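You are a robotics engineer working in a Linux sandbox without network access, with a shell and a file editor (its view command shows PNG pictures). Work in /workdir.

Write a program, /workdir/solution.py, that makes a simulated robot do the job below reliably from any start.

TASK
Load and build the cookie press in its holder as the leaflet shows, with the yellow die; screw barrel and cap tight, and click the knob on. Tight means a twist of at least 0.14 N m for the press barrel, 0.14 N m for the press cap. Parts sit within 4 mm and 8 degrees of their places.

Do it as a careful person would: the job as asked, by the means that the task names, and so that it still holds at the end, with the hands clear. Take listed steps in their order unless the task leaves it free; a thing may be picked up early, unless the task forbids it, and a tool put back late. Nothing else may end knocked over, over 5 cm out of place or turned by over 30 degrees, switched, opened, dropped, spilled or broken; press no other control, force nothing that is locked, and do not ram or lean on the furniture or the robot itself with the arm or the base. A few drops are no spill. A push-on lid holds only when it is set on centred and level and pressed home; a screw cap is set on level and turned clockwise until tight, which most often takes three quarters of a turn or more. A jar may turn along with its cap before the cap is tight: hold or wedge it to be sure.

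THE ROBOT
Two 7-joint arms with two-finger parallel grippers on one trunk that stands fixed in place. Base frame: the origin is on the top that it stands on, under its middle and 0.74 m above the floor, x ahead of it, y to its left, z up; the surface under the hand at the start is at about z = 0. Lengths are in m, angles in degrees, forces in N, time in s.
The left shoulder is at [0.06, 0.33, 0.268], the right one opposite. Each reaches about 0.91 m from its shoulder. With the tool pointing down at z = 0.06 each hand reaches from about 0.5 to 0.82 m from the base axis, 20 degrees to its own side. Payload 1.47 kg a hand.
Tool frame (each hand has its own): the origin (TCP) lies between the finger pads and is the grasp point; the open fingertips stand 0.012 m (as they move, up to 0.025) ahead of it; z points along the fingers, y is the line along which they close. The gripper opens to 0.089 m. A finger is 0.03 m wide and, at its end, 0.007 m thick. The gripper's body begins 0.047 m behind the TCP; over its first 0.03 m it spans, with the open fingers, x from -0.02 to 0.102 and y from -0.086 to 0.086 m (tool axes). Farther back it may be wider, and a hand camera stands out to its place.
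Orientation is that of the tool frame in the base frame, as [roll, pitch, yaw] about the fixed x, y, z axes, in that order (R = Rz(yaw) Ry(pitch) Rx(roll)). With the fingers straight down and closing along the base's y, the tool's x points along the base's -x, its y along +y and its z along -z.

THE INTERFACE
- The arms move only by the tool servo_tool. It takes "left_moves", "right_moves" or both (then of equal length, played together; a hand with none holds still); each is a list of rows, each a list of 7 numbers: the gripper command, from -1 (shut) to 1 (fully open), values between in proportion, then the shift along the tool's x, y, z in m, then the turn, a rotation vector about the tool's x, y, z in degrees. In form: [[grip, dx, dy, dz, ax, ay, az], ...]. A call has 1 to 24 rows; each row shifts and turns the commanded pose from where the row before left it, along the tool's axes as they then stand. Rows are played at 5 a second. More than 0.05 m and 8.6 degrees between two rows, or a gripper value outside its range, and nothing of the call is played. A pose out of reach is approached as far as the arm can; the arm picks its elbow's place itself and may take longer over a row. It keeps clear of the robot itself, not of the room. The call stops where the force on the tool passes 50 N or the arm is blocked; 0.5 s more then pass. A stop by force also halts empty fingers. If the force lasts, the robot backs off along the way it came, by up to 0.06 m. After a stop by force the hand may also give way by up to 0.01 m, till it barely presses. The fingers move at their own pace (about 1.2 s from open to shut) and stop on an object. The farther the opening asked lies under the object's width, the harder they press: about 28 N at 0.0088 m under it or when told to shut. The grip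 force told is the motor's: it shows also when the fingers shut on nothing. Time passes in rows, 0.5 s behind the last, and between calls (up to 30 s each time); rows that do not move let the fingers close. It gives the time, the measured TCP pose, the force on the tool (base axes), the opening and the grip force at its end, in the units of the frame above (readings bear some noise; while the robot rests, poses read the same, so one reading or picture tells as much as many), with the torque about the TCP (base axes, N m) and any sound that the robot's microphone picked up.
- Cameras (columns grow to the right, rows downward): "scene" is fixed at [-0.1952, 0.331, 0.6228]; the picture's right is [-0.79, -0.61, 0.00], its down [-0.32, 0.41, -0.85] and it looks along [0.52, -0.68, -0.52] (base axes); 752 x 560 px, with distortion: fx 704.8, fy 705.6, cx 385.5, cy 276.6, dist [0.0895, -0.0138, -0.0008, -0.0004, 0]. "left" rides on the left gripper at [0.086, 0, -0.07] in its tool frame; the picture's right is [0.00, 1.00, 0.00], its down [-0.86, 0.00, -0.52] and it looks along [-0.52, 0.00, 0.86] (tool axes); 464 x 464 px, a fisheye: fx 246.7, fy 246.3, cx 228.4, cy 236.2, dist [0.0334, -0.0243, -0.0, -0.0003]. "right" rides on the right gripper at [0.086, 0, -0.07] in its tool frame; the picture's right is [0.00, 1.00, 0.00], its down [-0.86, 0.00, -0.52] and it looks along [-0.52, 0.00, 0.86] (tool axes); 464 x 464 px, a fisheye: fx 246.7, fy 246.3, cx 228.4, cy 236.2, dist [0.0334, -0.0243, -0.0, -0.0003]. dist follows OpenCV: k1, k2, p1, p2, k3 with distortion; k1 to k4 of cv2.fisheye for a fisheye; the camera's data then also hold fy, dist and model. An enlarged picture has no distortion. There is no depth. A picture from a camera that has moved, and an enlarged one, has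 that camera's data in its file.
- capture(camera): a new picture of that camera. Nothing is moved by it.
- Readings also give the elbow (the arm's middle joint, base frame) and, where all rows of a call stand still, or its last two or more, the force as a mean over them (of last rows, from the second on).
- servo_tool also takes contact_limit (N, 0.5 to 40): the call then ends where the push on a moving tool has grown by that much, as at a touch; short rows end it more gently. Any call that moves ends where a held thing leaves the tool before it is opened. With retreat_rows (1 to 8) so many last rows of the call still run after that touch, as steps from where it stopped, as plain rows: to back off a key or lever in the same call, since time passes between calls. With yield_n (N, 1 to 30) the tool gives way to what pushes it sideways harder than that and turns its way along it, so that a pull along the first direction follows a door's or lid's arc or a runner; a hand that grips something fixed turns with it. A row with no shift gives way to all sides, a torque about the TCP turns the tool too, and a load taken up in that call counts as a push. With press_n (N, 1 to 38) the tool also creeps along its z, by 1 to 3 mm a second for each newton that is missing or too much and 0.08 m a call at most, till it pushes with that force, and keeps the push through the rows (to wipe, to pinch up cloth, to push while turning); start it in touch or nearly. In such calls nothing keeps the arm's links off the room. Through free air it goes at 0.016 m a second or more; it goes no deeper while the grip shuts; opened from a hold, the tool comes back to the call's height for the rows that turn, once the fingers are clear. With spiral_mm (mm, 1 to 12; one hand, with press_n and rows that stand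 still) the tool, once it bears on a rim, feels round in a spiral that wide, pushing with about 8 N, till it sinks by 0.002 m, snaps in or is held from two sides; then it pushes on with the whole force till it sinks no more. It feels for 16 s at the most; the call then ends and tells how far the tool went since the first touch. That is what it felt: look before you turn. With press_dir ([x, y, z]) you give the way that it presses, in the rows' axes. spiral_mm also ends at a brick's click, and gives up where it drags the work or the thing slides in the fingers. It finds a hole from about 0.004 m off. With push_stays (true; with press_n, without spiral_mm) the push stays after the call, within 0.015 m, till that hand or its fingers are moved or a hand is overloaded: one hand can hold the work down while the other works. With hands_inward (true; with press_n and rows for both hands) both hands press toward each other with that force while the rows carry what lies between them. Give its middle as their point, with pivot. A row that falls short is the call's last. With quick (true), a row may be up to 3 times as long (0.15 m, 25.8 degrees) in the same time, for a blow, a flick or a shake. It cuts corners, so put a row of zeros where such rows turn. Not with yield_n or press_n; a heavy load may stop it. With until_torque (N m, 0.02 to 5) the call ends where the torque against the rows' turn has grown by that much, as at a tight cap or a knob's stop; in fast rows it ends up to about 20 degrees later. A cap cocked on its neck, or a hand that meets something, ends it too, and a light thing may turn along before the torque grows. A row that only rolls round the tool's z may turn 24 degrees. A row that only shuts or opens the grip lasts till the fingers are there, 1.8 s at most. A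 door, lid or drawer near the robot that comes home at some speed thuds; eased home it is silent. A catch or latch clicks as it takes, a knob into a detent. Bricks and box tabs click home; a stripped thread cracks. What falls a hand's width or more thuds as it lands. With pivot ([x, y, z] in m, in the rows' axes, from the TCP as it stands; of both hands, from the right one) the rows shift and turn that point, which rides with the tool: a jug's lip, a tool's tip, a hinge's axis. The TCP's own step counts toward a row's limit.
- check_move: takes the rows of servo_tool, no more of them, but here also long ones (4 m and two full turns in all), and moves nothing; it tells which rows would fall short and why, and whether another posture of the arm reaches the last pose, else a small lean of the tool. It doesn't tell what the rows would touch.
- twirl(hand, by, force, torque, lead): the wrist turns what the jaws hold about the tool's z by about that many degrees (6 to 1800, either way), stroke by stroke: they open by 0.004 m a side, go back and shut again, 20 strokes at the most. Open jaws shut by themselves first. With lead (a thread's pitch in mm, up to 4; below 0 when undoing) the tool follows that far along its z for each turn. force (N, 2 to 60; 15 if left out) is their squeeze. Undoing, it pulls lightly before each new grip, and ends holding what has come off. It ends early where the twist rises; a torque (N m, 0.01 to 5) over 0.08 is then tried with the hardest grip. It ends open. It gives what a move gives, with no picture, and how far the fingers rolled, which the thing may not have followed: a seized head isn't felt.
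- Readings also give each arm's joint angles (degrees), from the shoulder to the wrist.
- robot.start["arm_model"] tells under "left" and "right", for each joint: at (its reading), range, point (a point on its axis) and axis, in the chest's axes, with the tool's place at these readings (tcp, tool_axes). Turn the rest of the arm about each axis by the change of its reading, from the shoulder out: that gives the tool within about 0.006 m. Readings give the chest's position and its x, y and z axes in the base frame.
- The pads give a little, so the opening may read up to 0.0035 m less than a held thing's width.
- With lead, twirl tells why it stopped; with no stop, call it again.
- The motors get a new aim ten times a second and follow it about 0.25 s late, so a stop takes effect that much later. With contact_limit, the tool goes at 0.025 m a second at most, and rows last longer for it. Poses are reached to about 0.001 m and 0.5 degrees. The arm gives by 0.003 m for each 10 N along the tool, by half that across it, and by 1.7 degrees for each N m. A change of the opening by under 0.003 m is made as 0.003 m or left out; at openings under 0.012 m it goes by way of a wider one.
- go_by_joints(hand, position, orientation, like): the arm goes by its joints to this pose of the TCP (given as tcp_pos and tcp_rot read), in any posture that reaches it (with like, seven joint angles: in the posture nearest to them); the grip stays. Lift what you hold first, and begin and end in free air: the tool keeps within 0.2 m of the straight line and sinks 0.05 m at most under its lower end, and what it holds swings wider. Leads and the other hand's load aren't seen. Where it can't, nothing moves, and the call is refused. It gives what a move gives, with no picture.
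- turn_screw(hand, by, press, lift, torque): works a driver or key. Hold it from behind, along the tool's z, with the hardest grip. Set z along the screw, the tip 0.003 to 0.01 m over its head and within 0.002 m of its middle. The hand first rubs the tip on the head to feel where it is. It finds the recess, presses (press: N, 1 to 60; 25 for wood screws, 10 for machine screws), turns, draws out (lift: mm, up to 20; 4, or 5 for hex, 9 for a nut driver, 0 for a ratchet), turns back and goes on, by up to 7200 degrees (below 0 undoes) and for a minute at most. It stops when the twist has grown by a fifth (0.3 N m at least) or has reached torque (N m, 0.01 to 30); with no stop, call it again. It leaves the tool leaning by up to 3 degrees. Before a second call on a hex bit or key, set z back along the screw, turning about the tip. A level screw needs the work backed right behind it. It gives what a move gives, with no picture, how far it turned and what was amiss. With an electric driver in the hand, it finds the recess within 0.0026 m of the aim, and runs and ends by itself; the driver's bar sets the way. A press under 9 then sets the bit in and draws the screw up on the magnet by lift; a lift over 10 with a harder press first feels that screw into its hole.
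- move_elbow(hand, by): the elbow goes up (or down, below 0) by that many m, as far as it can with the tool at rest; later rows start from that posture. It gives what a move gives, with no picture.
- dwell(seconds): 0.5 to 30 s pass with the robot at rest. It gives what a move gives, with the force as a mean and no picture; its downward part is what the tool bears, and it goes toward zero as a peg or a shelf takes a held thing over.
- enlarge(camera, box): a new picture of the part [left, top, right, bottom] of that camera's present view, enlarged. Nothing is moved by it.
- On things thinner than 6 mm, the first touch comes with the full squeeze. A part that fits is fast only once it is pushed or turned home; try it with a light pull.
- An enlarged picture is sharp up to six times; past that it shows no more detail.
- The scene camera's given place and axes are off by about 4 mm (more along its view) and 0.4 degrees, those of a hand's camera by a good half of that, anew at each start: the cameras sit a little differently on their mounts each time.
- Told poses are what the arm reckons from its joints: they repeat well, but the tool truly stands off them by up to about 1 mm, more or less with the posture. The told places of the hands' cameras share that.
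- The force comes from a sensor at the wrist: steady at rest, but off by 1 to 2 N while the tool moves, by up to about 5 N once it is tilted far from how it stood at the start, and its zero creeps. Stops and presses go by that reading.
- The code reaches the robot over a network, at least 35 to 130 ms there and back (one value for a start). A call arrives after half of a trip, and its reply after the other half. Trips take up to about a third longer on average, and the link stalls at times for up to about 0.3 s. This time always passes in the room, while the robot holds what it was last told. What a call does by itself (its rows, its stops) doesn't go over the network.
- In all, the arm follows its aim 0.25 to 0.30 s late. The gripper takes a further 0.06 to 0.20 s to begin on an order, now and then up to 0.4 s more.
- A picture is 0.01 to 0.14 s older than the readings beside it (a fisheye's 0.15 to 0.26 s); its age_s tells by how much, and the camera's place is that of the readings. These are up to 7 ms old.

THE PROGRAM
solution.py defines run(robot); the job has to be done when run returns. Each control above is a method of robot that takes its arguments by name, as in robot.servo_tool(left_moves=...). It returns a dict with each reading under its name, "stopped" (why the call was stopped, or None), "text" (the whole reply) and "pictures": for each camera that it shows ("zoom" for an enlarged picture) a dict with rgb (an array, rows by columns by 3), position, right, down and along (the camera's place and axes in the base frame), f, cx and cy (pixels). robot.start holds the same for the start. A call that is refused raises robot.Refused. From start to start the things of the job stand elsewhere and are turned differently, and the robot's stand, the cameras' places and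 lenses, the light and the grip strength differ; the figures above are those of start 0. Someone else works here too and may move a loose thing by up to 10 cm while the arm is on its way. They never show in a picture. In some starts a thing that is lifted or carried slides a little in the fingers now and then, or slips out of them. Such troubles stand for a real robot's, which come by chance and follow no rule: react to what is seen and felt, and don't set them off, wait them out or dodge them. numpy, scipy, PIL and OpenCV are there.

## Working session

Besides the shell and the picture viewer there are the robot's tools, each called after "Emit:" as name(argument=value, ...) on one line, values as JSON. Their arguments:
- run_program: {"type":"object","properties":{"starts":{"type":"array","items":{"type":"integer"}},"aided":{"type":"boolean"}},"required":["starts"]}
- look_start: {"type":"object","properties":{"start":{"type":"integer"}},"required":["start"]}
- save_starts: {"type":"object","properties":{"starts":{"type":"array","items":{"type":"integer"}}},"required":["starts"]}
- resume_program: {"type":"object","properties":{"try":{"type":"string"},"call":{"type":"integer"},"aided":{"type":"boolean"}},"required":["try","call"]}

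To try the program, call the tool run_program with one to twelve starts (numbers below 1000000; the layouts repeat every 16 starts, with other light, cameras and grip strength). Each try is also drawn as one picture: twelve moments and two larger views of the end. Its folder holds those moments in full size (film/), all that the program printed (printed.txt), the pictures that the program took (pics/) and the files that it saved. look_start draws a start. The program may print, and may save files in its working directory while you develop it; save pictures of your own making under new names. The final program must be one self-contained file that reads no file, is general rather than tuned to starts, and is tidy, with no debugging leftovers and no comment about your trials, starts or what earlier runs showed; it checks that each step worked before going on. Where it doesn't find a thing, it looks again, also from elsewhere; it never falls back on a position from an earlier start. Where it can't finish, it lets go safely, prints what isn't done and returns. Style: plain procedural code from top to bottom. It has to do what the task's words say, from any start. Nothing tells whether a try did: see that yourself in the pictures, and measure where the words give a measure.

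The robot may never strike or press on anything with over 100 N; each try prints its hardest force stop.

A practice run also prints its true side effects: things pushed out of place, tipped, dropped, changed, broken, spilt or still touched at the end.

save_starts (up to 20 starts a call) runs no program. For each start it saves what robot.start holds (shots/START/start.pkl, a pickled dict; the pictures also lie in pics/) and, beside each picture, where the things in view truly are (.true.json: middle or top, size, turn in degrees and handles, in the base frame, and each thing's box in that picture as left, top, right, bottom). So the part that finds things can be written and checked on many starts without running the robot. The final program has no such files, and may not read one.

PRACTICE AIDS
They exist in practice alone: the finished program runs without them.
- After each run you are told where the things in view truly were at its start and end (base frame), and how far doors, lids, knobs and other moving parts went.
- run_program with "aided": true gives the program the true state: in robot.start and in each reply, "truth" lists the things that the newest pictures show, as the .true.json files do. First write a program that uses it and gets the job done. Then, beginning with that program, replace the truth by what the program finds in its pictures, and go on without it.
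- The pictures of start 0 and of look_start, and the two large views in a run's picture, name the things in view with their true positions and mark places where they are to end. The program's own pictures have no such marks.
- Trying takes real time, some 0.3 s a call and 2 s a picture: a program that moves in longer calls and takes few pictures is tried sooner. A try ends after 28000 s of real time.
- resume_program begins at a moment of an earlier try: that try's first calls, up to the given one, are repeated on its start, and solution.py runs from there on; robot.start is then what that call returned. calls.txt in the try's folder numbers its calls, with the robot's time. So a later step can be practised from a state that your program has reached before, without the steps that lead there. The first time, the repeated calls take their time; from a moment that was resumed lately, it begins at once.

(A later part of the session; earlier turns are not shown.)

```bash
cd /workdir; cat src/a_head.py src/b_arm.py
```

```text
"""Loads and builds the cookie press in its holder.

The parts are found in the hand cameras' pictures and fitted in the leaflet's order. One hand, the
builder, fits them all from straight above. A part that it can't take that way (it lies on its side,
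or stands too near the wall or the robot) is first set upright on a free spot.
Lengths are in m, angles in degrees, forces in N.
"""
import cv2
import numpy as np
from scipy import ndimage
from scipy.optimize import least_squares
from scipy.spatial.transform import Rotation

HANDS = ("right", "left")
OTHER = {"left": "right", "right": "left"}
PARKED = {"left": [0, -30, 0, 130, 0, 80, 0], "right": [120, 10, -120, 55, 0, 110, 0]}
SWIVELS = (0, -25, 25, -50, 50, -80, 80)
UP = np.array([0.0, 0.0, 1.0])
FULL_OPENING = 0.089
LEAFLET_WIDTH = 0.42
FOLDED = np.array([0.0, 0.0, 0.0, 180.0, 0.0, 0.0, 0.0])

# The arm's links as capsules (link, from, to, radius), measured from its foot in the posture FOLDED.
LINKS = [
    (0, (0.008, 0, 0.02), (0.008, 0, 0.05), 0.051),
    (0, (0, 0, 0.0), (0, 0, 0.15), 0.052),
    (1, (0, 0, 0.19), (0, 0, 0.267), 0.052),
    (2, (0, 0.075, 0.267), (0, 0.075, 0.37), 0.052),
    (2, (0, 0.035, 0.395), (0, 0, 0.42), 0.05),
    (3, (0, 0, 0.46), (0.01, 0.03, 0.51), 0.05),
    (3, (0.03, 0.025, 0.54), (0.0525, 0.015, 0.56), 0.052),
    (4, (0.0525, -0.08, 0.56), (0.12, -0.06, 0.49), 0.055),
    (4, (0.13, -0.01, 0.46), (0.13, 0, 0.39), 0.047),
    (5, (0.13, -0.02, 0.35), (0.13, -0.055, 0.30), 0.036),
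    (5, (0.13, -0.058, 0.26), (0.13, -0.06, 0.2185), 0.04),
    (6, (0.13, 0, 0.2185), (0.206, 0, 0.215), 0.044),
    (6, (0.17, 0, 0.19), (0.206, 0, 0.15), 0.042),
]
# The mast between the arms as balls (x, y, z, radius).
MAST = [(0, 0, 0.02, 0.055), (0, 0, 0.065, 0.045), (0.035, 0, 0.11, 0.04), (-0.06, 0, 0.11, 0.045)] + [
    (0, 0, z, 0.03) for z in np.arange(0.11, 0.9, 0.04)]

# What the program knows so far: the robot, its last readings and the things on the table.
S = {}


def turn(axis, degrees):
    """Rotation matrix (or a stack of them) about a unit axis."""
    return Rotation.from_rotvec(np.radians(np.asarray(degrees, float))[..., None] * np.asarray(axis, float)).as_matrix()


def unit(vector):
    return vector / np.linalg.norm(vector, axis=-1, keepdims=True)


def angle_between(a, b):
    return np.degrees(np.arccos(np.clip(np.sum(unit(a) * unit(b), axis=-1), -1, 1)))


def tool_axes(yaw, lean=0.0):
    """The tool pointing down with its camera toward yaw; a lean above 0 lowers the camera."""
    return turn(UP, yaw) @ turn([0, 1, 0], lean) @ np.diag([1.0, -1.0, -1.0])


# ---------------------------------------------------------------- the arms' geometry

def link_frames(points, axes, change):
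    """How each link is turned and shifted by a change of the joint angles (one change a row)."""
    R = np.tile(np.eye(3), (len(change), 1, 1))
    t = np.zeros((len(change), 3))
    frames = [(R, t)]
    for i in range(7):
        pivot = R @ points[i] + t
        R = R @ turn(axes[i], change[:, i])
        t = pivot - R @ points[i]
        frames.append((R, t))
    return frames


def learn_arm(hand):
    """Restates the robot's arm model in the posture FOLDED and covers the links with balls."""
    start = S["robot"].start
    model = start["arm_model"][hand]
    points = np.array(model["point"]) + start["chest position"]
    axes = unit(np.array(model["axis"]))
    frames = [(R[0], t[0]) for R, t in link_frames(points, axes, (FOLDED - model["at"])[None])]
    R, t = frames[7]
    arm = {"points": np.array([Ri @ p + ti for (Ri, ti), p in zip(frames, points)]),
           "axes": np.array([Ri @ a for (Ri, _), a in zip(frames, axes)]),
           "tcp": R @ (np.array(model["tcp"]) + start["chest position"]) + t,
           "tool": R @ Rotation.from_matrix(np.array(model["tool_axes"]).T).as_matrix()}
    # The joints keep off their stops, and neither the elbow nor the wrist is stretched straight.
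    arm["low"], arm["high"] = (np.array(model["range"]) + np.c_[[8, 8, 8, 42, 8, 8, 5], [-8, -8, -8, -3, -8, -8, -5]]).T
    arm["low"][5] = 10
    arm["foot"] = arm["points"][0] * [1, 1, 0]
    balls = []
    for link, a, b, radius in LINKS:
        count = int(np.linalg.norm(np.subtract(a, b)) / 0.045) + 2
        balls += [(link, *(arm["foot"] + p), radius) for p in np.linspace(a, b, count)]
    arm["balls"] = np.array(balls)
    return arm


def forward(hand, q):
    """TCP places, tool axes and link frames for a stack of postures."""
    arm = S["arm"][hand]
    frames = link_frames(arm["points"], arm["axes"], np.atleast_2d(q) - FOLDED)
    R, t = frames[7]
    return R @ arm["tcp"] + t, R @ arm["tool"], frames


def inverse(hand, p, R, q, joints=range(7), rounds=10):
    """Postures near q that reach the poses (p, R) by the given joints, and which of them are sound."""
    arm, joints, q = S["arm"][hand], list(joints), np.array(q, float)
    for _ in range(rounds):
        tcp, tool, frames = forward(hand, q)
        error = np.c_[p - tcp, 0.3 * Rotation.from_matrix(R @ tool.transpose(0, 2, 1)).as_rotvec()]
        axes = np.stack([frames[i][0] @ arm["axes"][i] for i in joints], 1)
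        points = np.stack([frames[i][0] @ arm["points"][i] + frames[i][1] for i in joints], 1)
        J = np.concatenate([np.cross(axes, tcp[:, None] - points), 0.3 * axes], 2)
        step = (J @ np.linalg.solve(J.transpose(0, 2, 1) @ J + 2e-5 * np.eye(6), error[..., None]))[..., 0]
        q[:, joints] += np.degrees(step / np.maximum(1, np.abs(step).max(1, keepdims=True) / 0.5))
    q[:, 6] = (q[:, 6] + 180) % 360 - 180
    return q, (np.linalg.norm(error, axis=1) < 0.001) & np.all((q > arm["low"]) & (q < arm["high"]), axis=1)


def postures(hand, p, R, swivels=SWIVELS):
    """Postures with the elbow up or swung aside for each pose: (index of the pose, posture)."""
    arm = S["arm"][hand]
    index = np.repeat(np.arange(len(R)), len(swivels))
    p, R = np.broadcast_to(p, (len(R), 3))[index], R[index]
    wrist = p - 0.25 * R[:, :, 2] - arm["foot"]
    bearing = np.degrees(np.arctan2(wrist[:, 1], wrist[:, 0]))
    roll = (bearing - np.degrees(np.arctan2(R[:, 0, 1], -R[:, 1, 1])) + 180) % 360 - 180
    sense = np.sign(arm["axes"][0, 2])
    q = np.tile([0.0, 0, 0, 135, 0, 45, 0], (len(index), 1))
    q[:, 2] = np.tile(swivels, len(index) // len(swivels))
    q[:, 0], q[:, 6] = sense * bearing - q[:, 2], sense * roll
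    q, sound = inverse(hand, p, R, q, joints=(0, 1, 3, 4, 5, 6), rounds=14)
    return index[sound], q[sound]


def tip_reach(opening):
    """How far the fingertips stand ahead of the TCP: they swing on links of 55 mm."""
    return np.sqrt(0.055 ** 2 - (opening / 2 - 0.009) ** 2) - 0.030


def hand_balls(opening):
    """The gripper as balls (x, y, z, radius) in the tool frame; the first 18 are the fingers' ends."""
    tip, y = tip_reach(opening), opening / 2
    sides = (-1, 1)
    balls = [(x, s * (y + r - 0.0005), tip - back, r) for s in sides for x in (-0.0115, 0, 0.0115)
             for back, r in ((0.0035, 0.004), (0.012, 0.0045), (0.023, 0.0055))]
    for s in sides:
        balls += [(x, s * (y + 0.008), tip - 0.036, 0.009) for x in (-0.008, 0.008)]
        balls += [(0, s * (y + 0.017), tip - 0.048, 0.013), (0, s * (y + 0.026), tip - 0.062, 0.015),
                  (0, s * 0.033, -0.068, 0.021), (0, s * 0.026, -0.097, 0.03), (0, s * 0.042, -0.14, 0.014),
                  (-0.037, s * 0.01, -0.11, 0.02)]
    balls += [(0, 0, -0.068, 0.022), (0, 0, -0.13, 0.04), (0.086, 0, -0.074, 0.022), (0.058, 0, -0.097, 0.012)]
    return np.array(balls)


def arm_balls(hand, frames):
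    balls = S["arm"][hand]["balls"]
    links = balls[:, 0].astype(int)
    centres = np.stack([frames[k][0] @ p + frames[k][1] for k, p in zip(links, balls[:, 1:4])], 1)
    return centres, balls[:, 4], links


def robot_balls(hand, q, opening=FULL_OPENING):
    """An arm and its gripper in one posture, as balls in the base frame."""
    tcp, tool, frames = forward(hand, q)
    centres, radii, _ = arm_balls(hand, frames)
    gripper = hand_balls(opening)
    return np.r_[np.c_[centres[0], radii], np.c_[gripper[:, :3] @ tool[0].T + tcp[0], gripper[:, 3]]]


def berth(hand, q, opening=FULL_OPENING):
    """The room round an arm that the other arm has to keep out of."""
    return robot_balls(hand, q, opening) + [0, 0, 0, 0.023]


def gap_to_balls(centres, radii, others, other_radii):
    square = (np.sum(centres ** 2, -1)[..., None] + np.sum(others ** 2, -1)[..., None, :]
              - 2 * centres @ np.swapaxes(others, -1, -2))
    return (np.sqrt(np.maximum(square, 0)) - radii[:, None] - other_radii).min(axis=(1, 2))


def gap_to_room(centres, radii):
    """Least distance from the balls to the walls and the leaflets, each bounded by planes."""
    gap = np.full(len(centres), 1.0)
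    for planes in S["walls"] + S["leaflets"]:
        gap = np.minimum(gap, ((centres @ planes[:, :3].T - planes[:, 3]).max(2) - radii).min(1))
    return gap


def gap_to_posts(centres, radii, posts):
    """Least distance from the balls to upright cylinders (x, y, radius, height)."""
    gap = np.full(len(centres), 1.0)
    for x, y, radius, height in posts:
        aside = np.hypot(centres[..., 0] - x, centres[..., 1] - y) - radius
        above = centres[..., 2] - height
        outside = np.hypot(np.maximum(aside, 0), np.maximum(above, 0)) + np.minimum(np.maximum(aside, above), 0)
        gap = np.minimum(gap, (outside - radii).min(1))
    return gap


def clearances(hand, q, balls, posts, other, floor=0.0):
    """Room to spare, a row for each kind of obstacle and a column for each posture; below 0 is too close.

    balls are the gripper and its load, posts the things on the table, other the other arm's balls.
    """
    tcp, tool, frames = forward(hand, q)
    centres, radii, links = arm_balls(hand, frames)
    gripper = np.einsum("nij,kj->nki", tool, balls[:, :3]) + tcp[:, None]
    end = np.concatenate([centres[:, links >= 5], gripper[:, 18:]], 1)
    end_radii = np.r_[radii[links >= 5], balls[18:, 3]]
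    moving = np.concatenate([centres[:, links >= 2], gripper], 1)
    moving_radii = np.r_[radii[links >= 2], balls[:, 3]]
    mast = np.array(MAST)
    gaps = [gap_to_room(centres[:, links >= 2], radii[links >= 2]) - 0.015,
            gap_to_room(gripper, balls[:, 3]) - 0.005,
            gap_to_posts(gripper, balls[:, 3], posts) - 0.002,
            gap_to_posts(centres[:, links >= 4], radii[links >= 4], posts) - 0.015,
            (centres[:, links >= 4, 2] - radii[links >= 4]).min(1) - 0.03,
            gap_to_balls(end, end_radii, centres[:, links <= 2], radii[links <= 2]) - 0.014,
            gap_to_balls(gripper[:, :18], balls[:18, 3], centres[:, links == 0], radii[links == 0]) - 0.026,
            gap_to_balls(moving, moving_radii, mast[:, :3], mast[:, 3]) - 0.008,
            gap_to_balls(moving, moving_radii, other[:, :3], other[:, 3]) - 0.012]
    if floor:
        gaps.append((gripper[..., 2] - balls[:, 3]).min(1) - floor)
    else:
        body = len(hand_balls(0.0))
        gaps.append((gripper[:, 18:body, 2] - balls[18:body, 3]).min(1) - 0.005)
    return np.array(gaps)


def clearance(hand, q, *scene):
    return clearances(hand, q, *scene).min(0)


def wedge(middle, back, width):
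    """A leaflet on its stand, as planes (normal, offset), from the middle of its front edge."""
    side = np.cross(UP, back)
    face = -0.892 * back + 0.452 * UP
    return np.array([[*face, face @ middle], [*UP, 0.268], [*side, side @ middle + width / 2],
                     [*-side, -side @ middle + width / 2], [*back, back @ middle + 0.2]])
```

```bash
cd /workdir; cat src/c_move.py src/g_plan.py
```

```text
# ---------------------------------------------------------------- moving

def call(control, **arguments):
    """Calls one of the robot's controls and keeps its readings."""
    reply = getattr(S["robot"], control)(**arguments)
    if "left_tcp_pos" in reply:
        S["now"] = reply
    return reply


def tool_pose(hand):
    angles = S["now"][hand + "_tcp_rot"]
    return np.array(S["now"][hand + "_tcp_pos"]), Rotation.from_euler("xyz", angles, degrees=True).as_matrix()


def posture(hand):
    return np.array(S["now"][hand + "_joint angles"])


def opening(hand):
    return S["now"][hand + "_width"]


def play(hand, steps, **options):
    """Plays steps (shift, turn) with the present grip; returns why it was stopped, or None."""
    rows = [[S["grip"][hand]] + [float(x) for x in step] for step in steps]
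    for first in range(0, len(rows), 24):
        reply = call("servo_tool", **{hand + "_moves": rows[first:first + 24]}, **options)
        if reply["stopped"]:
            return reply["stopped"]
    return None


def set_grip(hand, width, rows=1):
    S["grip"][hand] = float(np.clip(2 * width / FULL_OPENING - 1, -1, 1))
    play(hand, np.zeros((rows, 6)))


def straight_steps(hand, p, R, pace):
    p0, R0 = tool_pose(hand)
    swing = Rotation.from_matrix(R0.T @ R).as_rotvec(degrees=True)
    count = int(max(np.linalg.norm(p - p0) / pace, np.linalg.norm(swing) / 8)) + 1
    axes = R0 @ Rotation.from_rotvec(np.arange(count)[:, None] * swing / count, degrees=True).as_matrix()
    return [np.r_[Ri.T @ (p - p0), swing] / count for Ri in axes]


def move(hand, p, R=None, pace=0.025, **options):
    """Moves the tool along a straight line; returns why it was stopped, or None."""
    return play(hand, straight_steps(hand, p, tool_pose(hand)[1] if R is None else R, pace), **options)


def align(hand, p, R):
    """Moves the tool to a near pose and takes out what error is left; tells whether it is there."""
    for _ in range(4):
        p0, R0 = tool_pose(hand)
        if np.linalg.norm(p - p0) < 0.0003 and Rotation.from_matrix(R0.T @ R).magnitude() < 0.005:
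            break
        if move(hand, p, R):
            break
    return np.linalg.norm(p - tool_pose(hand)[0]) < 0.002


def is_clear(hand, corners, scene, need):
    """Which of some routes, given by their corner postures (route, corner, joint), keep the room needed."""
    share = np.linspace(0, 1, 26)[1:, None]
    q = corners[:, :-1, None] * (1 - share) + corners[:, 1:, None] * share
    return np.all(clearances(hand, q.reshape(-1, 7), *scene) >= need, axis=0).reshape(len(corners), -1).all(1)


def find_route(hand, goal, balls, posts, direct):
    """Corner postures of a clear way through joint space that keeps the hand up, or None."""
    start = posture(hand)
    tcp, tool, _ = forward(hand, [start, goal])
    lowest = (np.einsum("nj,kj->nk", tool[:, 2], balls[:, :3]) + tcp[:, 2:] - balls[:, 3]).min()
    scene = balls, posts, other_arm(hand), max(min(S["headroom"], lowest - 0.006), 0.001)
    need = np.minimum(0.003, clearances(hand, [start, goal], *scene).min(1, keepdims=True) - 0.001)
    if direct and is_clear(hand, np.array([[start, goal]]), scene, need)[0]:
        return [goal]
    for shares, spread in (([0.5], 8), ([0.5], 18), ([0.1, 0.9], 12), ([0.5], 30), ([0.1, 0.9], 22), ([0.2, 0.8], 35)):
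        vias = start + np.array(shares)[:, None] * (goal - start)
        vias = vias + S["random"].normal(size=(400, len(shares), 7)) * spread * [1, 1, 1, 1, 1, 1, 2.5]
        vias = np.clip(vias, S["arm"][hand]["low"], S["arm"][hand]["high"])
        vias = vias[clearance(hand, vias.reshape(-1, 7), *scene).reshape(400, -1).min(1) > 0.01][:60]
        if len(vias):
            routes = np.concatenate([np.tile(start, (len(vias), 1, 1)), vias, np.tile(goal, (len(vias), 1, 1))], 1)
            length = np.linalg.norm(np.diff(routes, axis=1) * [1, 1, 1, 1, 1, 1, 0.4], axis=2).sum(1)
            length[~is_clear(hand, routes, scene, need)] = np.inf
            if np.isfinite(length.min()):
                return list(routes[np.argmin(length), 1:])
    return None


def other_arm(hand):
    """The other arm as it stands now."""
    return berth(OTHER[hand], posture(OTHER[hand]), opening(OTHER[hand]))


def follow(hand, route):
    """Takes the arm along a route in short legs, shorter with a load; returns why it was stopped, or None."""
    for corner in route:
        start = posture(hand)
        length = np.linalg.norm(np.diff(forward(hand, np.linspace(start, corner, 8))[0], axis=0), axis=1).sum()
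        count = int(max(*np.abs(corner - start) / [35, 35, 35, 35, 45, 45, 170], length / 0.07 if S["held"] else 0)) + 1
        for q in np.linspace(start, corner, count + 1)[1:]:
            tcp, tool, _ = forward(hand, q)
            angles = Rotation.from_matrix(tool[0]).as_euler("xyz", degrees=True)
            reply = call("go_by_joints", hand=hand, position=tcp[0].tolist(), orientation=angles.tolist(), like=q.tolist())
            if reply["stopped"]:
                return reply["stopped"]
    return None


def travel(hand, goal, balls, posts):
    """Takes the arm to a posture through free air; tells whether it got there.

    If there is no way, later plans shun that posture at every roll of the wrist.
    """
    for direct in (True, False, False):
        route = find_route(hand, np.asarray(goal, float), balls, posts, direct)
        try:
            if route:
                return not follow(hand, route)
        except S["robot"].Refused:
            debug('REFUSED', hand, np.round(posture(hand)), np.round(goal))  # DEBUG
            continue
    debug('NO WAY', hand, np.round(posture(hand)), np.round(goal))  # DEBUG
    S["shunned"][hand].append(np.r_[goal[:6], np.nan])
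    return False


# ---------------------------------------------------------------- what stands on the table

# The parts in the leaflet's order. For each: its width in the jaws, the opening to ask for, the stretch of
# its axis that the pads may cover, and how high up on it the fingertips are when it is taken for fitting.
GRIP = {"ring": (0.054, 0.0, (0.003, 0.021), 0.0115), "die": (0.0408, 0.0, (0.001, 0.007), 0.003),
        "barrel": (0.0452, 0.0, (0.034, 0.054), 0.055), "cocoa": (0.034, 0.032, (0.003, 0.025), 0.017),
        "vanilla": (0.034, 0.032, (0.003, 0.025), 0.017), "piston": (0.010, 0.0, (0.035, 0.06), 0.05),
        "cap": (0.054, 0.0, (0.002, 0.015), 0.002), "knob": (0.0315, 0.0, (0.010, 0.020), 0.005)}
# The height of each part's underside in the finished press.
SEAT = {"ring": 0.012, "die": 0.016, "barrel": 0.025, "cocoa": 0.024, "vanilla": 0.052, "piston": 0.080,
        "cap": 0.103, "knob": 0.141}
HOVER = 0.105
JAW_PLAY = 0.016
DRAG = 0.04


def part_balls(name, pose):
    """A part as balls along its axis."""
    balls = []
    for points in pieces(name):
        radius, low, high = np.linalg.norm(points[:, :2], axis=1).max(), points[:, 2].min(), points[:, 2].max()
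        count = int((high - low) / 0.02) + 1
        step = (high - low) / count
        balls += [(*(pose[0] + pose[1][:, 2] * z), np.hypot(radius, step / 2)) for z in low + step * (np.arange(count) + 0.5)]
    return np.array(balls)


def part_posts(name, pose):
    """A part as upright cylinders (x, y, radius, height)."""
    if abs(pose[1][2, 2]) > 0.9:
        return [(*pose[0][:2], np.linalg.norm(points[:, :2], axis=1).max(), (points @ pose[1][2]).max() + pose[0][2])
                for points in pieces(name)]
    return [(x, y, radius, z + radius) for x, y, z, radius in part_balls(name, pose)]


def seated(name, hand="right"):
    """A part's pose in the finished press, as a hand reckons it."""
    x, y, yaw = S["holder"][hand]
    return np.array([x, y, SEAT[name]]), turn(UP, yaw + 30)


def press_posts():
    """The holder and what has been built in it."""
    x, y, yaw = S["holder"]["right"]
    plate = [(*([x, y] + turn(UP, yaw)[:2, :2] @ [a, b]), 0.03, 0.014) for a in (-0.02, 0.02) for b in (-0.03, 0.03)]
    return plate + [(x, y, 0.04, 0.021)] + [post for name in S["built"] for post in part_posts(name, seated(name))]


def loose_posts(without=None):
    return S["clutter"] + [post for name, pose in S["things"].items() if name != without for post in part_posts(name, pose)]


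def all_posts(without=None):
    return (press_posts() if S["holder"] else []) + loose_posts(without)


def find_clutter(views):
    """Covers with posts whatever else stands on the worktop."""
    known = gap_to_posts(GRID.reshape(-1, 1, 3), np.zeros(1), all_posts()).reshape(GRID.shape[:2]) < 0.012
    other = ndimage.binary_opening((votes(views, "table") + votes(views, "dark") < 0.4) & ~known, iterations=2)
    depth = ndimage.distance_transform_edt(ndimage.binary_fill_holes(other)) * CELL
    posts = []
    while depth.max() > 0.005:
        cell = np.unravel_index(np.argmax(depth), depth.shape)
        posts.append((*GRID[cell][:2], depth[cell] + 0.003, 0.032))
        depth[np.linalg.norm(GRID - GRID[cell], axis=2) < depth[cell] + 0.005] = 0
    return posts


# ---------------------------------------------------------------- planning

def resting_arm(hand):
    """The other arm as it will stand while this hand works."""
    return S["helper"] if S["helper"] is not None else berth(OTHER[hand], PARKED[OTHER[hand]])


def ways_down(hand, p, R, width, posts, rises=(0, 0.05, HOVER), swivels=SWIVELS, up=UP):
    """The ways to tool poses from above, best first: [(merit, index of the pose, posture on top)]."""
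    p, up = np.broadcast_to(p, (len(R), 3)), np.broadcast_to(up, (len(R), 3))
    index, q = postures(hand, p + rises[0] * up, R, swivels)
    room = np.full(len(q), 0.012)
    for rise in rises:
        if not len(q):
            return []
        q, sound = inverse(hand, p[index] + rise * up[index], R[index], q)
        room = np.minimum(room, clearance(hand, q, hand_balls(width), posts, resting_arm(hand)))
        sound &= room > 0
        index, q, room = index[sound], q[sound], room[sound]
    merit = room - 4e-5 * np.abs(q[:, 2]) - 4e-6 * np.abs(q - posture(hand)).sum(1)
    shunned = np.reshape(S["shunned"][hand], (-1, 7))
    return [(merit[k], index[k], q[k]) for k in np.argsort(-merit) if np.all(np.nanmax(np.abs(shunned - q[k]), axis=1) > 12)]


def heading(vector):
    return np.degrees(np.arctan2(vector[1], vector[0]))


def is_upright(pose):
    return pose[1][2, 2] > 0.9


def grasp_yaws(name, pose):
    """The tool's yaws at which the jaws close squarely on a part."""
    if abs(pose[1][2, 2]) < 0.9:
        return heading(pose[1][:, 2]) + np.array([0.0, 180.0])
    return heading(pose[1][:, 0]) + np.arange(0.0, 360, 60 if name == "ring" else 15)


def grasp_point(name, pose, R, tilt, lowest, bite):
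    """How deep the pads can cover a part, up to bite, and the TCP's place for it. The fingertips keep above
    the height lowest, also when the part is set down again after a tilt about the jaws' line."""
    width, _, stretch, _ = GRIP[name]
    tip, middle = tip_reach(width), np.mean(stretch)
    axis = (np.linspace(*stretch, 7)[:, None] - middle) * (R.T @ pose[1][:, 2])
    shifts = np.stack(np.meshgrid(np.arange(-0.012, 0.0125, 0.002), [0.0], np.arange(-0.03, -0.005, 0.0005)), -1).reshape(-1, 3)
    on_pad = axis - shifts[:, None]
    depth = np.minimum(0.015 - np.abs(on_pad[..., 0]), tip - on_pad[..., 2])
    cover = np.clip(depth, 0, bite).mean(1) - 0.01 * np.linalg.norm(shifts - [0, 0, 2 * bite - tip], axis=1)
    for swing in (np.eye(3), turn(-R[:, 1], tilt)):
        origin, axes = on_table(name, pose[0], swing @ pose[1])
        up = (swing @ R)[2]
        cover[origin[2] + middle * axes[2, 2] + shifts @ up + tip * up[2] - 0.015 * abs(up[0]) < lowest] = -1
    return cover.max(), pose[0] + middle * pose[1][:, 2] + R @ shifts[np.argmax(cover)]


def plan_grasps(name, pose, grasps, hands, jaw_play=JAW_PLAY, slanting=False):
    """The ways to take a part by grasps (merit, p, R, tilt to come), best first. The hand comes straight
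    down, or slanting along its fingers."""
    plans = []
    width, posts = GRIP[name][0] + jaw_play, all_posts(without=name)
    for hand in hands if grasps else ():
        merits, p, R, tilts = (np.array(column) for column in zip(*grasps))
        up = -R[:, :, 2] if slanting else np.tile(UP, (len(R), 1))
        ways = ways_down(hand, p, R, width, posts, up=up)
        rooms = clearance(hand, [way[2] for way in ways], hand_balls(FULL_OPENING), posts, resting_arm(hand)) if ways else []
        for (merit, k, q), room in zip(ways, rooms):
            plans.append({"merit": merit + merits[k] + 0.003 * (hand == S["active"]), "hand": hand, "q": q, "up": up[k],
                          "width": width, "looking": FULL_OPENING if room > 0 else width, "tilt": tilts[k],
                          "hold": (R[k].T @ (pose[0] - p[k]), R[k].T @ pose[1])})
    return sorted(plans, key=lambda plan: -plan["merit"])


def plan_fitting_grasps(name, pose, hands):
    """The ways to take an upright part from straight above, as it is held for fitting."""
    p = pose[0] + (GRIP[name][3] + tip_reach(GRIP[name][0])) * UP
    grasps = [(0.0, p, tool_axes(yaw), 0.0) for yaw in grasp_yaws(name, pose)]
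    return plan_grasps(name, pose, grasps, hands) if is_upright(pose) else []


def plan_moving_grasps(name, pose, righting=False, slanting=False, cramped=False, lowest=0.002):
    """The ways to take a part so as to set it down elsewhere; when righting, a quarter turn nearer to upright.

    Where it is cramped, the jaws are barely open, take it with their very tips and may lie almost level.
    """
    grasps, most = [], 68 if cramped else 61
    for yaw in grasp_yaws(name, pose):
        slant = np.degrees(np.arctan2(pose[1][:, 2] @ turn(UP, yaw)[:, 0], pose[1][2, 2]))
        either_way = name in ("cocoa", "vanilla") or abs(slant) > 135
        for tilt in (0.0,) if not righting else (90.0, -90.0) if either_way else (-slant,):
            for lean in np.arange(-67.5, 61, 7.5):
                R = tool_axes(yaw, lean)
                cover, p = grasp_point(name, pose, R, tilt, lowest, 0.002 if cramped else 0.005)
                if max(abs(lean), abs(lean + tilt)) < most and cover > 0.0007:
                    grasps.append((2 * cover - 2e-4 * max(abs(lean), abs(lean + tilt)), p, R, tilt))
    return plan_grasps(name, pose, grasps, HANDS, 0.007 if cramped else JAW_PLAY, slanting)


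def free_spots(name):
    """Places with room round them, well away from the walls and the arms' feet, best first."""
    cells = GRID[::5, ::5][S["worktop"][::5, ::5]]
    points = cells[:, None]
    room = np.minimum(gap_to_posts(points, np.zeros(1), all_posts(without=name)), gap_to_room(points, np.zeros(1)) - 0.04)
    for foot in [S["arm"][hand]["foot"] for hand in HANDS] + [np.zeros(3)]:
        room = np.minimum(room, np.linalg.norm(cells - foot, axis=1) - 0.13)
    away = np.linalg.norm(cells[:, :2] - S["holder"]["right"][:2], axis=1)
    merit = np.where((room > 0.04) & (cells[:, 0] > 0.12), np.minimum(room, 0.07) - 0.05 * away, -1)
    spots = []
    while merit.max() > -1 and len(spots) < 14:
        spots.append(cells[np.argmax(merit)])
        merit[np.linalg.norm(cells - spots[-1], axis=1) < 0.045] = -1
    return spots


def settled(name, R):
    """The attitude in which a part that was set down with these axes comes to rest."""
    if abs(R[2, 2]) < 0.9:
        return turn(UP, heading(R[:, 2]) + 90) @ turn([1, 0, 0], LYING_TILT.get(name, 90.0))
    upright = R[2, 2] > 0 or name in ("cocoa", "vanilla")
    return turn(UP, heading(R[:, 0])) @ turn([1, 0, 0], 0.0 if upright else 180.0)


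def ways_to_set_down(hand, name, hold, lean, suits):
    """Yields ways to set a held part on a free spot with the tool at this lean: upright in a pose that
    suits, or else so that it can be righted from there."""
    R = np.array([tool_axes(yaw, lean) for yaw in np.arange(0.0, 360, 20)])
    for spot in free_spots(name):
        p = np.array([on_table(name, spot, axes @ hold[1])[0] for axes in R]) - R @ hold[0]
        ways = {k: q for _, k, q in reversed(ways_down(hand, p, R, GRIP[name][0] + JAW_PLAY, all_posts(without=name)))}
        for k in sorted(ways, key=lambda k: np.abs(ways[k] - posture(hand)) @ [1, 1, 1, 1, 1, 1, 0.4]):
            pose = on_table(name, spot, settled(name, R[k] @ hold[1]))
            if suits(pose) if is_upright(pose) else plan_moving_grasps(name, pose, righting=True):
                yield {"q": ways[k], "p": p[k], "R": R[k], "pose": pose}
                break
            if is_upright(pose):
                break


def feet():
    return [(*foot[:2], 0.07, 0.3) for foot in [S["arm"][hand]["foot"] for hand in HANDS] + [np.zeros(3)]]


def plan_drag(name):
    """A way to draw a part toward open table with the shut fingertips on its top: (hand, posture, p, R, shift)."""
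    pose, posts = S["things"][name], all_posts(without=name)
    balls, body = part_balls(name, pose), BODY[name] @ pose[1].T + pose[0]
    shifts = DRAG * turn(UP, np.arange(0.0, 360, 15))[:, :, 0]
    room = sum(np.minimum(gap_to_posts(moved, balls[:, 3], posts + feet()), gap_to_room(moved, balls[:, 3])).clip(-1, 0.04)
               for moved in (balls[:, :3] + share * shifts[:, None] for share in (0.5, 1, 1.5)))
    shift = shifts[np.argmax(room - 0.1 * np.linalg.norm(body.mean(0) + shifts - seated(name)[0], axis=1))]
    leans = np.repeat([0.0, 20, -20, -40], 24)
    R = np.array([tool_axes(15.0 * k, lean) for k, lean in enumerate(leans)])
    tips = tip_reach(0.0) * R[:, :, 2] + 0.015 * np.sign(leans)[:, None] * R[:, :, 0]
    p = np.r_[body.mean(0)[:2], body[:, 2].max()] - tips
    plans = [(merit - 2e-4 * abs(leans[k] - 5), hand, q, p[k], R[k], shift)
             for hand in HANDS for merit, k, q in ways_down(hand, p, R, 0.0, posts, (0, 0.04, 0.08))]
    return max(plans, key=lambda plan: plan[0])[1:] if plans else None


def lean_of(R):
    return np.degrees(np.arctan2(-R[2, 0], -R[2, 2]))


def plan_staging(name, suits):
    """A grasp and a set-down that bring a part nearer to standing upright in a pose that suits.

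    Where there is no room to right it, it is only moved, at need in a cramped grasp that keeps above its neighbours.
    """
    pose = S["things"][name]
    manners = [{"righting": True}, {}, {"slanting": True}, {"cramped": True}, {"cramped": True, "slanting": True},
               {"cramped": True, "lowest": 0.017}]
    for manner in manners[1:] if is_upright(pose) else manners:
        tried = set()
        for plan in plan_moving_grasps(name, pose, **manner):
            lean = lean_of(pose[1] @ plan["hold"][1].T) + plan["tilt"]
            if (plan["hand"], round(lean)) not in tried:
                tried.add((plan["hand"], round(lean)))
                if any(ways_to_set_down(plan["hand"], name, plan["hold"], lean, suits)):
                    return dict(plan, lean=lean)
    return None
```

```bash
cd /workdir; cat src/d_see.py src/e_fit.py
```

```text
# ---------------------------------------------------------------- pictures

def corrected(picture, offset):
    """A picture's camera data with the mounting error (shift, turn; in its own axes) taken out."""
    axes = np.c_[picture["right"], picture["down"], picture["along"]]
    return dict(picture, eye=picture["position"] + axes @ offset[:3],
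                axes=axes @ Rotation.from_rotvec(offset[3:]).as_matrix())


def project(view, points):
    """Pixels (column, row) of points in the base frame."""
    x, y, z = np.moveaxis((points - view["eye"]) @ view["axes"], -1, 0)
    if view.get("model") == "fisheye":
        radius = np.maximum(np.hypot(x, y), 1e-9)
        angle = np.arctan2(radius, z)
        bent = np.minimum(angle, 1.3) ** 2
        scale = angle * (1 + sum(k * bent ** (i + 1) for i, k in enumerate(view["dist"]))) / radius
    else:
        scale = 1 / np.maximum(z, 1e-3)
    return np.stack([view["cx"] + view["f"] * x * scale, view["cy"] + view.get("fy", view["f"]) * y * scale], -1)


def sample(image, pixels):
    pixels = np.clip(pixels, -9, 9999).astype(np.float32)
    return cv2.remap(image, pixels[..., 0], pixels[..., 1], cv2.INTER_LINEAR)


def sight_lines(view):
    """The lines of sight of every fourth pixel, in the base frame."""
    ticks = np.arange(1.5, len(view["rgb"]), 4)
    x, y = np.meshgrid((ticks - view["cx"]) / view["f"], (ticks - view["cy"]) / view["f"])
    radius = np.hypot(x, y)
    depth = radius / np.tan(radius) if view.get("model") == "fisheye" else np.ones_like(x)
    return unit(np.stack([x, y, depth], -1)) @ view["axes"].T


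def unhidden(view, balls):
    """1 where a picture's line of sight passes all the balls, 0 where it doesn't or is black."""
    rays = sight_lines(view)
    away = balls[:, :3] - view["eye"]
    distance = np.linalg.norm(away, axis=1)
    outside = distance > balls[:, 3] + 0.005
    hit = rays @ away[outside].T > np.sqrt(distance[outside] ** 2 - balls[outside, 3] ** 2)
    clear = ~ndimage.binary_dilation(hit.any(2) | (rays @ view["axes"][:, 2] < np.cos(1.04)))
    return cv2.resize(clear.astype(np.float32), view["rgb"].shape[1::-1], interpolation=cv2.INTER_NEAREST)


def hand_view(hand, picture):
    """A hand camera's picture with its true place, and a mask of what the robot and the press leave clear."""
    view = corrected(picture, S["offset"][hand])
    balls = [robot_balls(h, posture(h), opening(h)) + [0, 0, 0, 0.004] for h in HANDS] + [np.array(MAST)]
    return dict(view, hand=hand, clear=unhidden(view, np.concatenate(balls)))


def wide_view(hand):
    return hand_view(hand, call("capture", camera=hand)["pictures"][hand])


def close_view(hand, point, radius):
    """An enlarged picture of the ball round a point, or None where the camera doesn't see it."""
    p, R = tool_pose(hand)
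    view = dict(S["lens"][hand], eye=p + R @ S["lens"][hand]["eye"], axes=R @ S["lens"][hand]["axes"])
    half = radius / np.linalg.norm(point - view["eye"]) * view["f"]
    middle = project(view, point)
    if np.linalg.norm(middle - [view["cx"], view["cy"]]) > 210:
        return None
    box = np.clip(np.r_[middle - half, middle + half], 0, len(view["rgb"])).astype(int).tolist()
    return hand_view(hand, call("enlarge", camera=hand, box=box)["pictures"]["zoom"])


def learn_lens(hand):
    """A hand camera's lens, with its place and axes in the tool frame."""
    p, R = tool_pose(hand)
    view = corrected(S["robot"].start["pictures"][hand], np.zeros(6))
    return dict(view, eye=R.T @ (view["eye"] - p), axes=R.T @ view["axes"])


def warmth(view):
    """Log of red over blue: low on the blue table, in light and in shade, and higher on every part."""
    levels = np.log(cv2.GaussianBlur(view["rgb"].astype(np.float32), (0, 0), 0.8) + 8)
    return levels[..., 0] - levels[..., 2]


# ---------------------------------------------------------------- the holder

SCREWS = np.array([[x, y, 0.013] for x in (-0.0329, 0.0329) for y in (-0.0438, 0.0438)])


def find_screws(view, holder):
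    """Pixels of the holder's screw heads near where they are expected: [(which screw, pixel)]."""
    tone, found = warmth(view), []
    ticks = np.arange(-0.011, 0.011, 0.0002)
    patch = np.stack(np.meshgrid(ticks, ticks, [0.0], indexing="ij"), -1)[:, :, 0]
    away = np.linalg.norm(patch, axis=2)
    head, collar = away < 0.0035, (away > 0.0045) & (away < 0.006)
    template = (collar / collar.sum() - head / head.sum()).astype(np.float32)[20:-20, 20:-20]
    for k, screw in enumerate(SCREWS @ turn(UP, holder[2]).T + [*holder[:2], 0]):
        score = cv2.filter2D(sample(tone, project(view, screw + patch)), -1, template) * (away < 0.007)
        centre = screw + patch[np.unravel_index(np.argmax(score), score.shape)]
        pixels = project(view, centre + patch)
        levels = sample(tone, pixels)
        wood = np.median(levels[collar])
        grey = (levels < wood - 0.5 * (wood - np.percentile(levels[head], 80))) & (away < 0.0055)
        inside = pixels[collar].min() > 0 and pixels[collar].max() < len(tone)
        if inside and score.max() > 0.4 and 0.85 < grey.sum() * 0.0002 ** 2 / (np.pi * 0.004 ** 2) < 1.12:
            found.append((k, project(view, centre + patch[grey].mean(0))))
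    return found


def fit_holder(views, holder, offset=None):
    """The holder's (x, y, yaw) from its screws; with offset, also that mounting error of the camera."""
    seen = [(view, find_screws(view, holder)) for view in views]
    if sum(len(screws) for _, screws in seen) < (2 if offset is None else 8):
        return None

    def misfit(x):
        screws = SCREWS @ turn(UP, x[2]).T + [*x[:2], 0]
        errors = [] if offset is None else [x[3:6] * 60, x[6:] * 30]
        for view, found in seen:
            view = view if offset is None else corrected(view, x[3:])
            errors += [(project(view, screws[k]) - pixel) * np.linalg.norm(screws[k] - view["eye"]) / view["f"] * 1000
                       for k, pixel in found]
        return np.concatenate(errors)

    guess = np.r_[holder, [] if offset is None else offset]
    fit = least_squares(misfit, guess, x_scale=np.r_[0.001, 0.001, 1, np.full(len(guess) - 3, 0.001)],
                        loss="soft_l1", f_scale=0.2)
    debug('holder fit', [len(s) for _, s in seen], np.round(fit.x * np.r_[1000, 1000, 1, np.full(len(guess) - 3, 1000)], 2), 'rms', np.std(fit.fun).round(3))  # DEBUG
    return fit.x if np.median(np.abs(fit.fun)) < 0.5 else None


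# ---------------------------------------------------------------- fitting a part's outline

def solid(profile):
    """Points of a round body, from its (radius, height) profile."""
    around = turn(UP, np.arange(0, 360, 6.0))[:, :, 0]
    return np.concatenate([radius * around + height * UP for radius, height in profile])


def hexagon(apothem, corner, heights):
    """Points of a six-sided prism with cut corners; its flats face along y."""
    half = np.sqrt(corner ** 2 - apothem ** 2)
    return np.array([R @ [side * half, apothem, z] for R in turn(UP, np.arange(0, 360, 60.0))
                     for side in (-1, 1) for z in heights])


# Each part's convex body, standing on the origin.
BODY = {
    "holder": np.array([[x, y, z] for x in (-0.041, 0.041) for y in (-0.051, 0.051) for z in (0, 0.012)]),
    "ring": hexagon(0.027, 0.0301, (0.0005, 0.022)),
    "die": solid([(0.0195, 0), (0.0203, 0.0008), (0.0203, 0.007), (0.0193, 0.008)]),
    "barrel": solid([(0.0215, 0), (0.0222, 0.003), (0.0222, 0.085), (0.0215, 0.088)]),
    "cocoa": solid([(0.0158, 0), (0.0175, 0.002), (0.0175, 0.026), (0.0158, 0.028)]),
    "vanilla": solid([(0.0158, 0), (0.0175, 0.002), (0.0175, 0.026), (0.0158, 0.028)]),
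    "piston": solid([(0.017, 0), (0.0186, 0.0015), (0.0186, 0.008), (0.017, 0.0095)]),
    "cap": solid([(0.026, 0), (0.0272, 0.001), (0.0272, 0.0148), (0.026, 0.016)]),
    "knob": solid([(0.0111, 0), (0.0156, 0.012), (0.0156, 0.021), (0.0148, 0.024)]),
}
ROD = solid([(0.005, 0.0095), (0.005, 0.068), (0.0033, 0.07)])
# The rims (radius, height) of the holes that can be seen through.
BORE = {"ring": [(0.0165, 0.003), (0.0225, 0.022)], "barrel": [(0.0195, 0), (0.0195, 0.088)]}
# The circles (radius, height) on the end faces that tell a part's top from its bottom.
FACES = {"ring": [(0.016, 0), (0.0248, 0.022)], "cap": [(0.0228, 0), (0.0055, 0.016)], "knob": [(0.0069, 0), (0.0148, 0.024)]}
LYING_TILT = {"piston": 102.7}


def convex_outline(view, points, count):
    """Points spread along a convex body's outline in a picture, with their pixels and outward normals."""
    pixels = project(view, points)
    ring = cv2.convexHull(pixels.astype(np.float32), returnPoints=False)[:, 0]
    ring = np.r_[ring, ring[0]]
    edges = np.diff(pixels[ring], axis=0)
    length = np.r_[0, np.cumsum(np.linalg.norm(edges, axis=1))]
    at = (np.arange(count) + 0.5) / count * length[-1]
    k = np.searchsorted(length, at) - 1
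    depth = (points[ring] - view["eye"]) @ view["axes"][:, 2]
    share = (at - length[k]) / (length[k + 1] - length[k])
    share = (share * depth[k] / (share * depth[k] + (1 - share) * depth[k + 1]))[:, None]
    spots = points[ring[k]] * (1 - share) + points[ring[k + 1]] * share
    return spots, project(view, spots), unit(edges[k])[:, ::-1] * [1, -1]


def outline(view, bodies):
    """The outline of a thing that is made of convex bodies: points, pixels and outward normals."""
    spots, pixels, normals = (np.concatenate(column) for column in zip(*(convex_outline(view, body, 120 // len(bodies)) for body in bodies)))
    return spots, pixels, normals


def edge_tensor(view):
    """The products (xx, xy, yy) of a picture's colour gradients; hue counts more than shading."""
    levels = cv2.GaussianBlur(np.log(view["rgb"].astype(np.float32) + 12), (0, 0), 1.6)
    levels = levels - 0.55 * levels.mean(2, keepdims=True)
    down, right = np.gradient(levels, axis=(0, 1))
    tensor = np.stack([np.sum(a * b, 2) for a, b in ((right, right), (right, down), (down, down))], -1)
    return tensor / np.median(tensor[..., 0] + tensor[..., 2])


def edge_strength(view, pixels, normals):
    """How strong the edges are that run across the normals at these pixels, in units of the grain."""
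    if "edges" not in view:
        view["edges"] = edge_tensor(view)
    xx, xy, yy = np.moveaxis(sample(view["edges"], pixels), -1, 0)
    across = np.maximum(xx * normals[..., 0] ** 2 + 2 * xy * normals[..., 0] * normals[..., 1] + yy * normals[..., 1] ** 2, 0)
    return np.maximum(np.sqrt(across) - 1.5 * np.sqrt(np.maximum(xx + yy - across, 0)), 0)


def fit_outline(view, bodies, pose, shifts, turns=(), reach=0.008):
    """Shifts and turns a thing along the given directions until its outline lies on edges of the picture.

    A coarse search over all places within reach comes first. Returns the pose and the share of the
    outline in view that meets an edge.
    """
    p, R = pose
    middle = (bodies[0].min(0) + bodies[0].max(0)) / 2
    count = len(shifts) + len(turns)
    support = 0.0
    for span, searching in ((reach, True), (0.003, True), (0.001, False), (0.0007, False)):
        spots, pixels, normals = outline(view, [body @ R.T + p for body in bodies])
        centre = p + R @ middle
        scale = np.linalg.norm(project(view, centre + 0.001 * view["axes"][:, 0]) - project(view, centre)) / 0.001
        seen = sample(view["clear"], pixels[None])[0] > 0.9
        if seen.sum() < 20:
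            return pose, 0.0
        spots, pixels, normals = spots[seen], pixels[seen], normals[seen]
        motions = [np.broadcast_to(d, spots.shape) for d in shifts] + [np.cross(a, spots - centre) / 0.03 for a in turns]
        flow = np.stack([project(view, spots + 1e-4 * m) - pixels for m in motions]) / 1e-4
        if searching:
            tries = np.stack(np.meshgrid(*[np.linspace(-span, span, 21)] * count), -1).reshape(-1, count)
            strength = edge_strength(view, pixels + np.tensordot(tries, flow, 1), normals)
            change = tries[np.argmax(np.mean(strength / (strength + 3), 1) - 4 * np.linalg.norm(tries, axis=1))]
        else:
            steps = np.arange(-int(span * scale) - 1, int(span * scale) + 1.1, 0.25)
            strength = edge_strength(view, pixels[:, None] + normals[:, None] * steps[:, None], normals[:, None])
            best = np.argmax(strength, axis=1)
            miss, peak = steps[best] / scale, strength.max(1) * (best > 0) * (best < len(steps) - 1)
            J = np.sum(flow * normals, 2).T / scale
            change = np.zeros(count)
            for width in (0.001, 0.0005, 0.0004, 0.0003):
                weight = peak / (peak + 3) / (1 + ((miss - J @ change) / width) ** 2) ** 2
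                change = np.linalg.solve((J.T * weight) @ J + 0.1 * np.eye(count), (J.T * weight) @ miss)
            support = np.mean((np.abs(miss - J @ change) < max(0.0005, 1 / scale)) & (peak > 2.5))
        spin = sum((c / 0.03 * np.asarray(a) for c, a in zip(change[len(shifts):], turns)), np.zeros(3))
        R = Rotation.from_rotvec(spin).as_matrix() @ R
        p = centre + change[:len(shifts)] @ np.array(shifts) - R @ middle
    return (p, R), support
```

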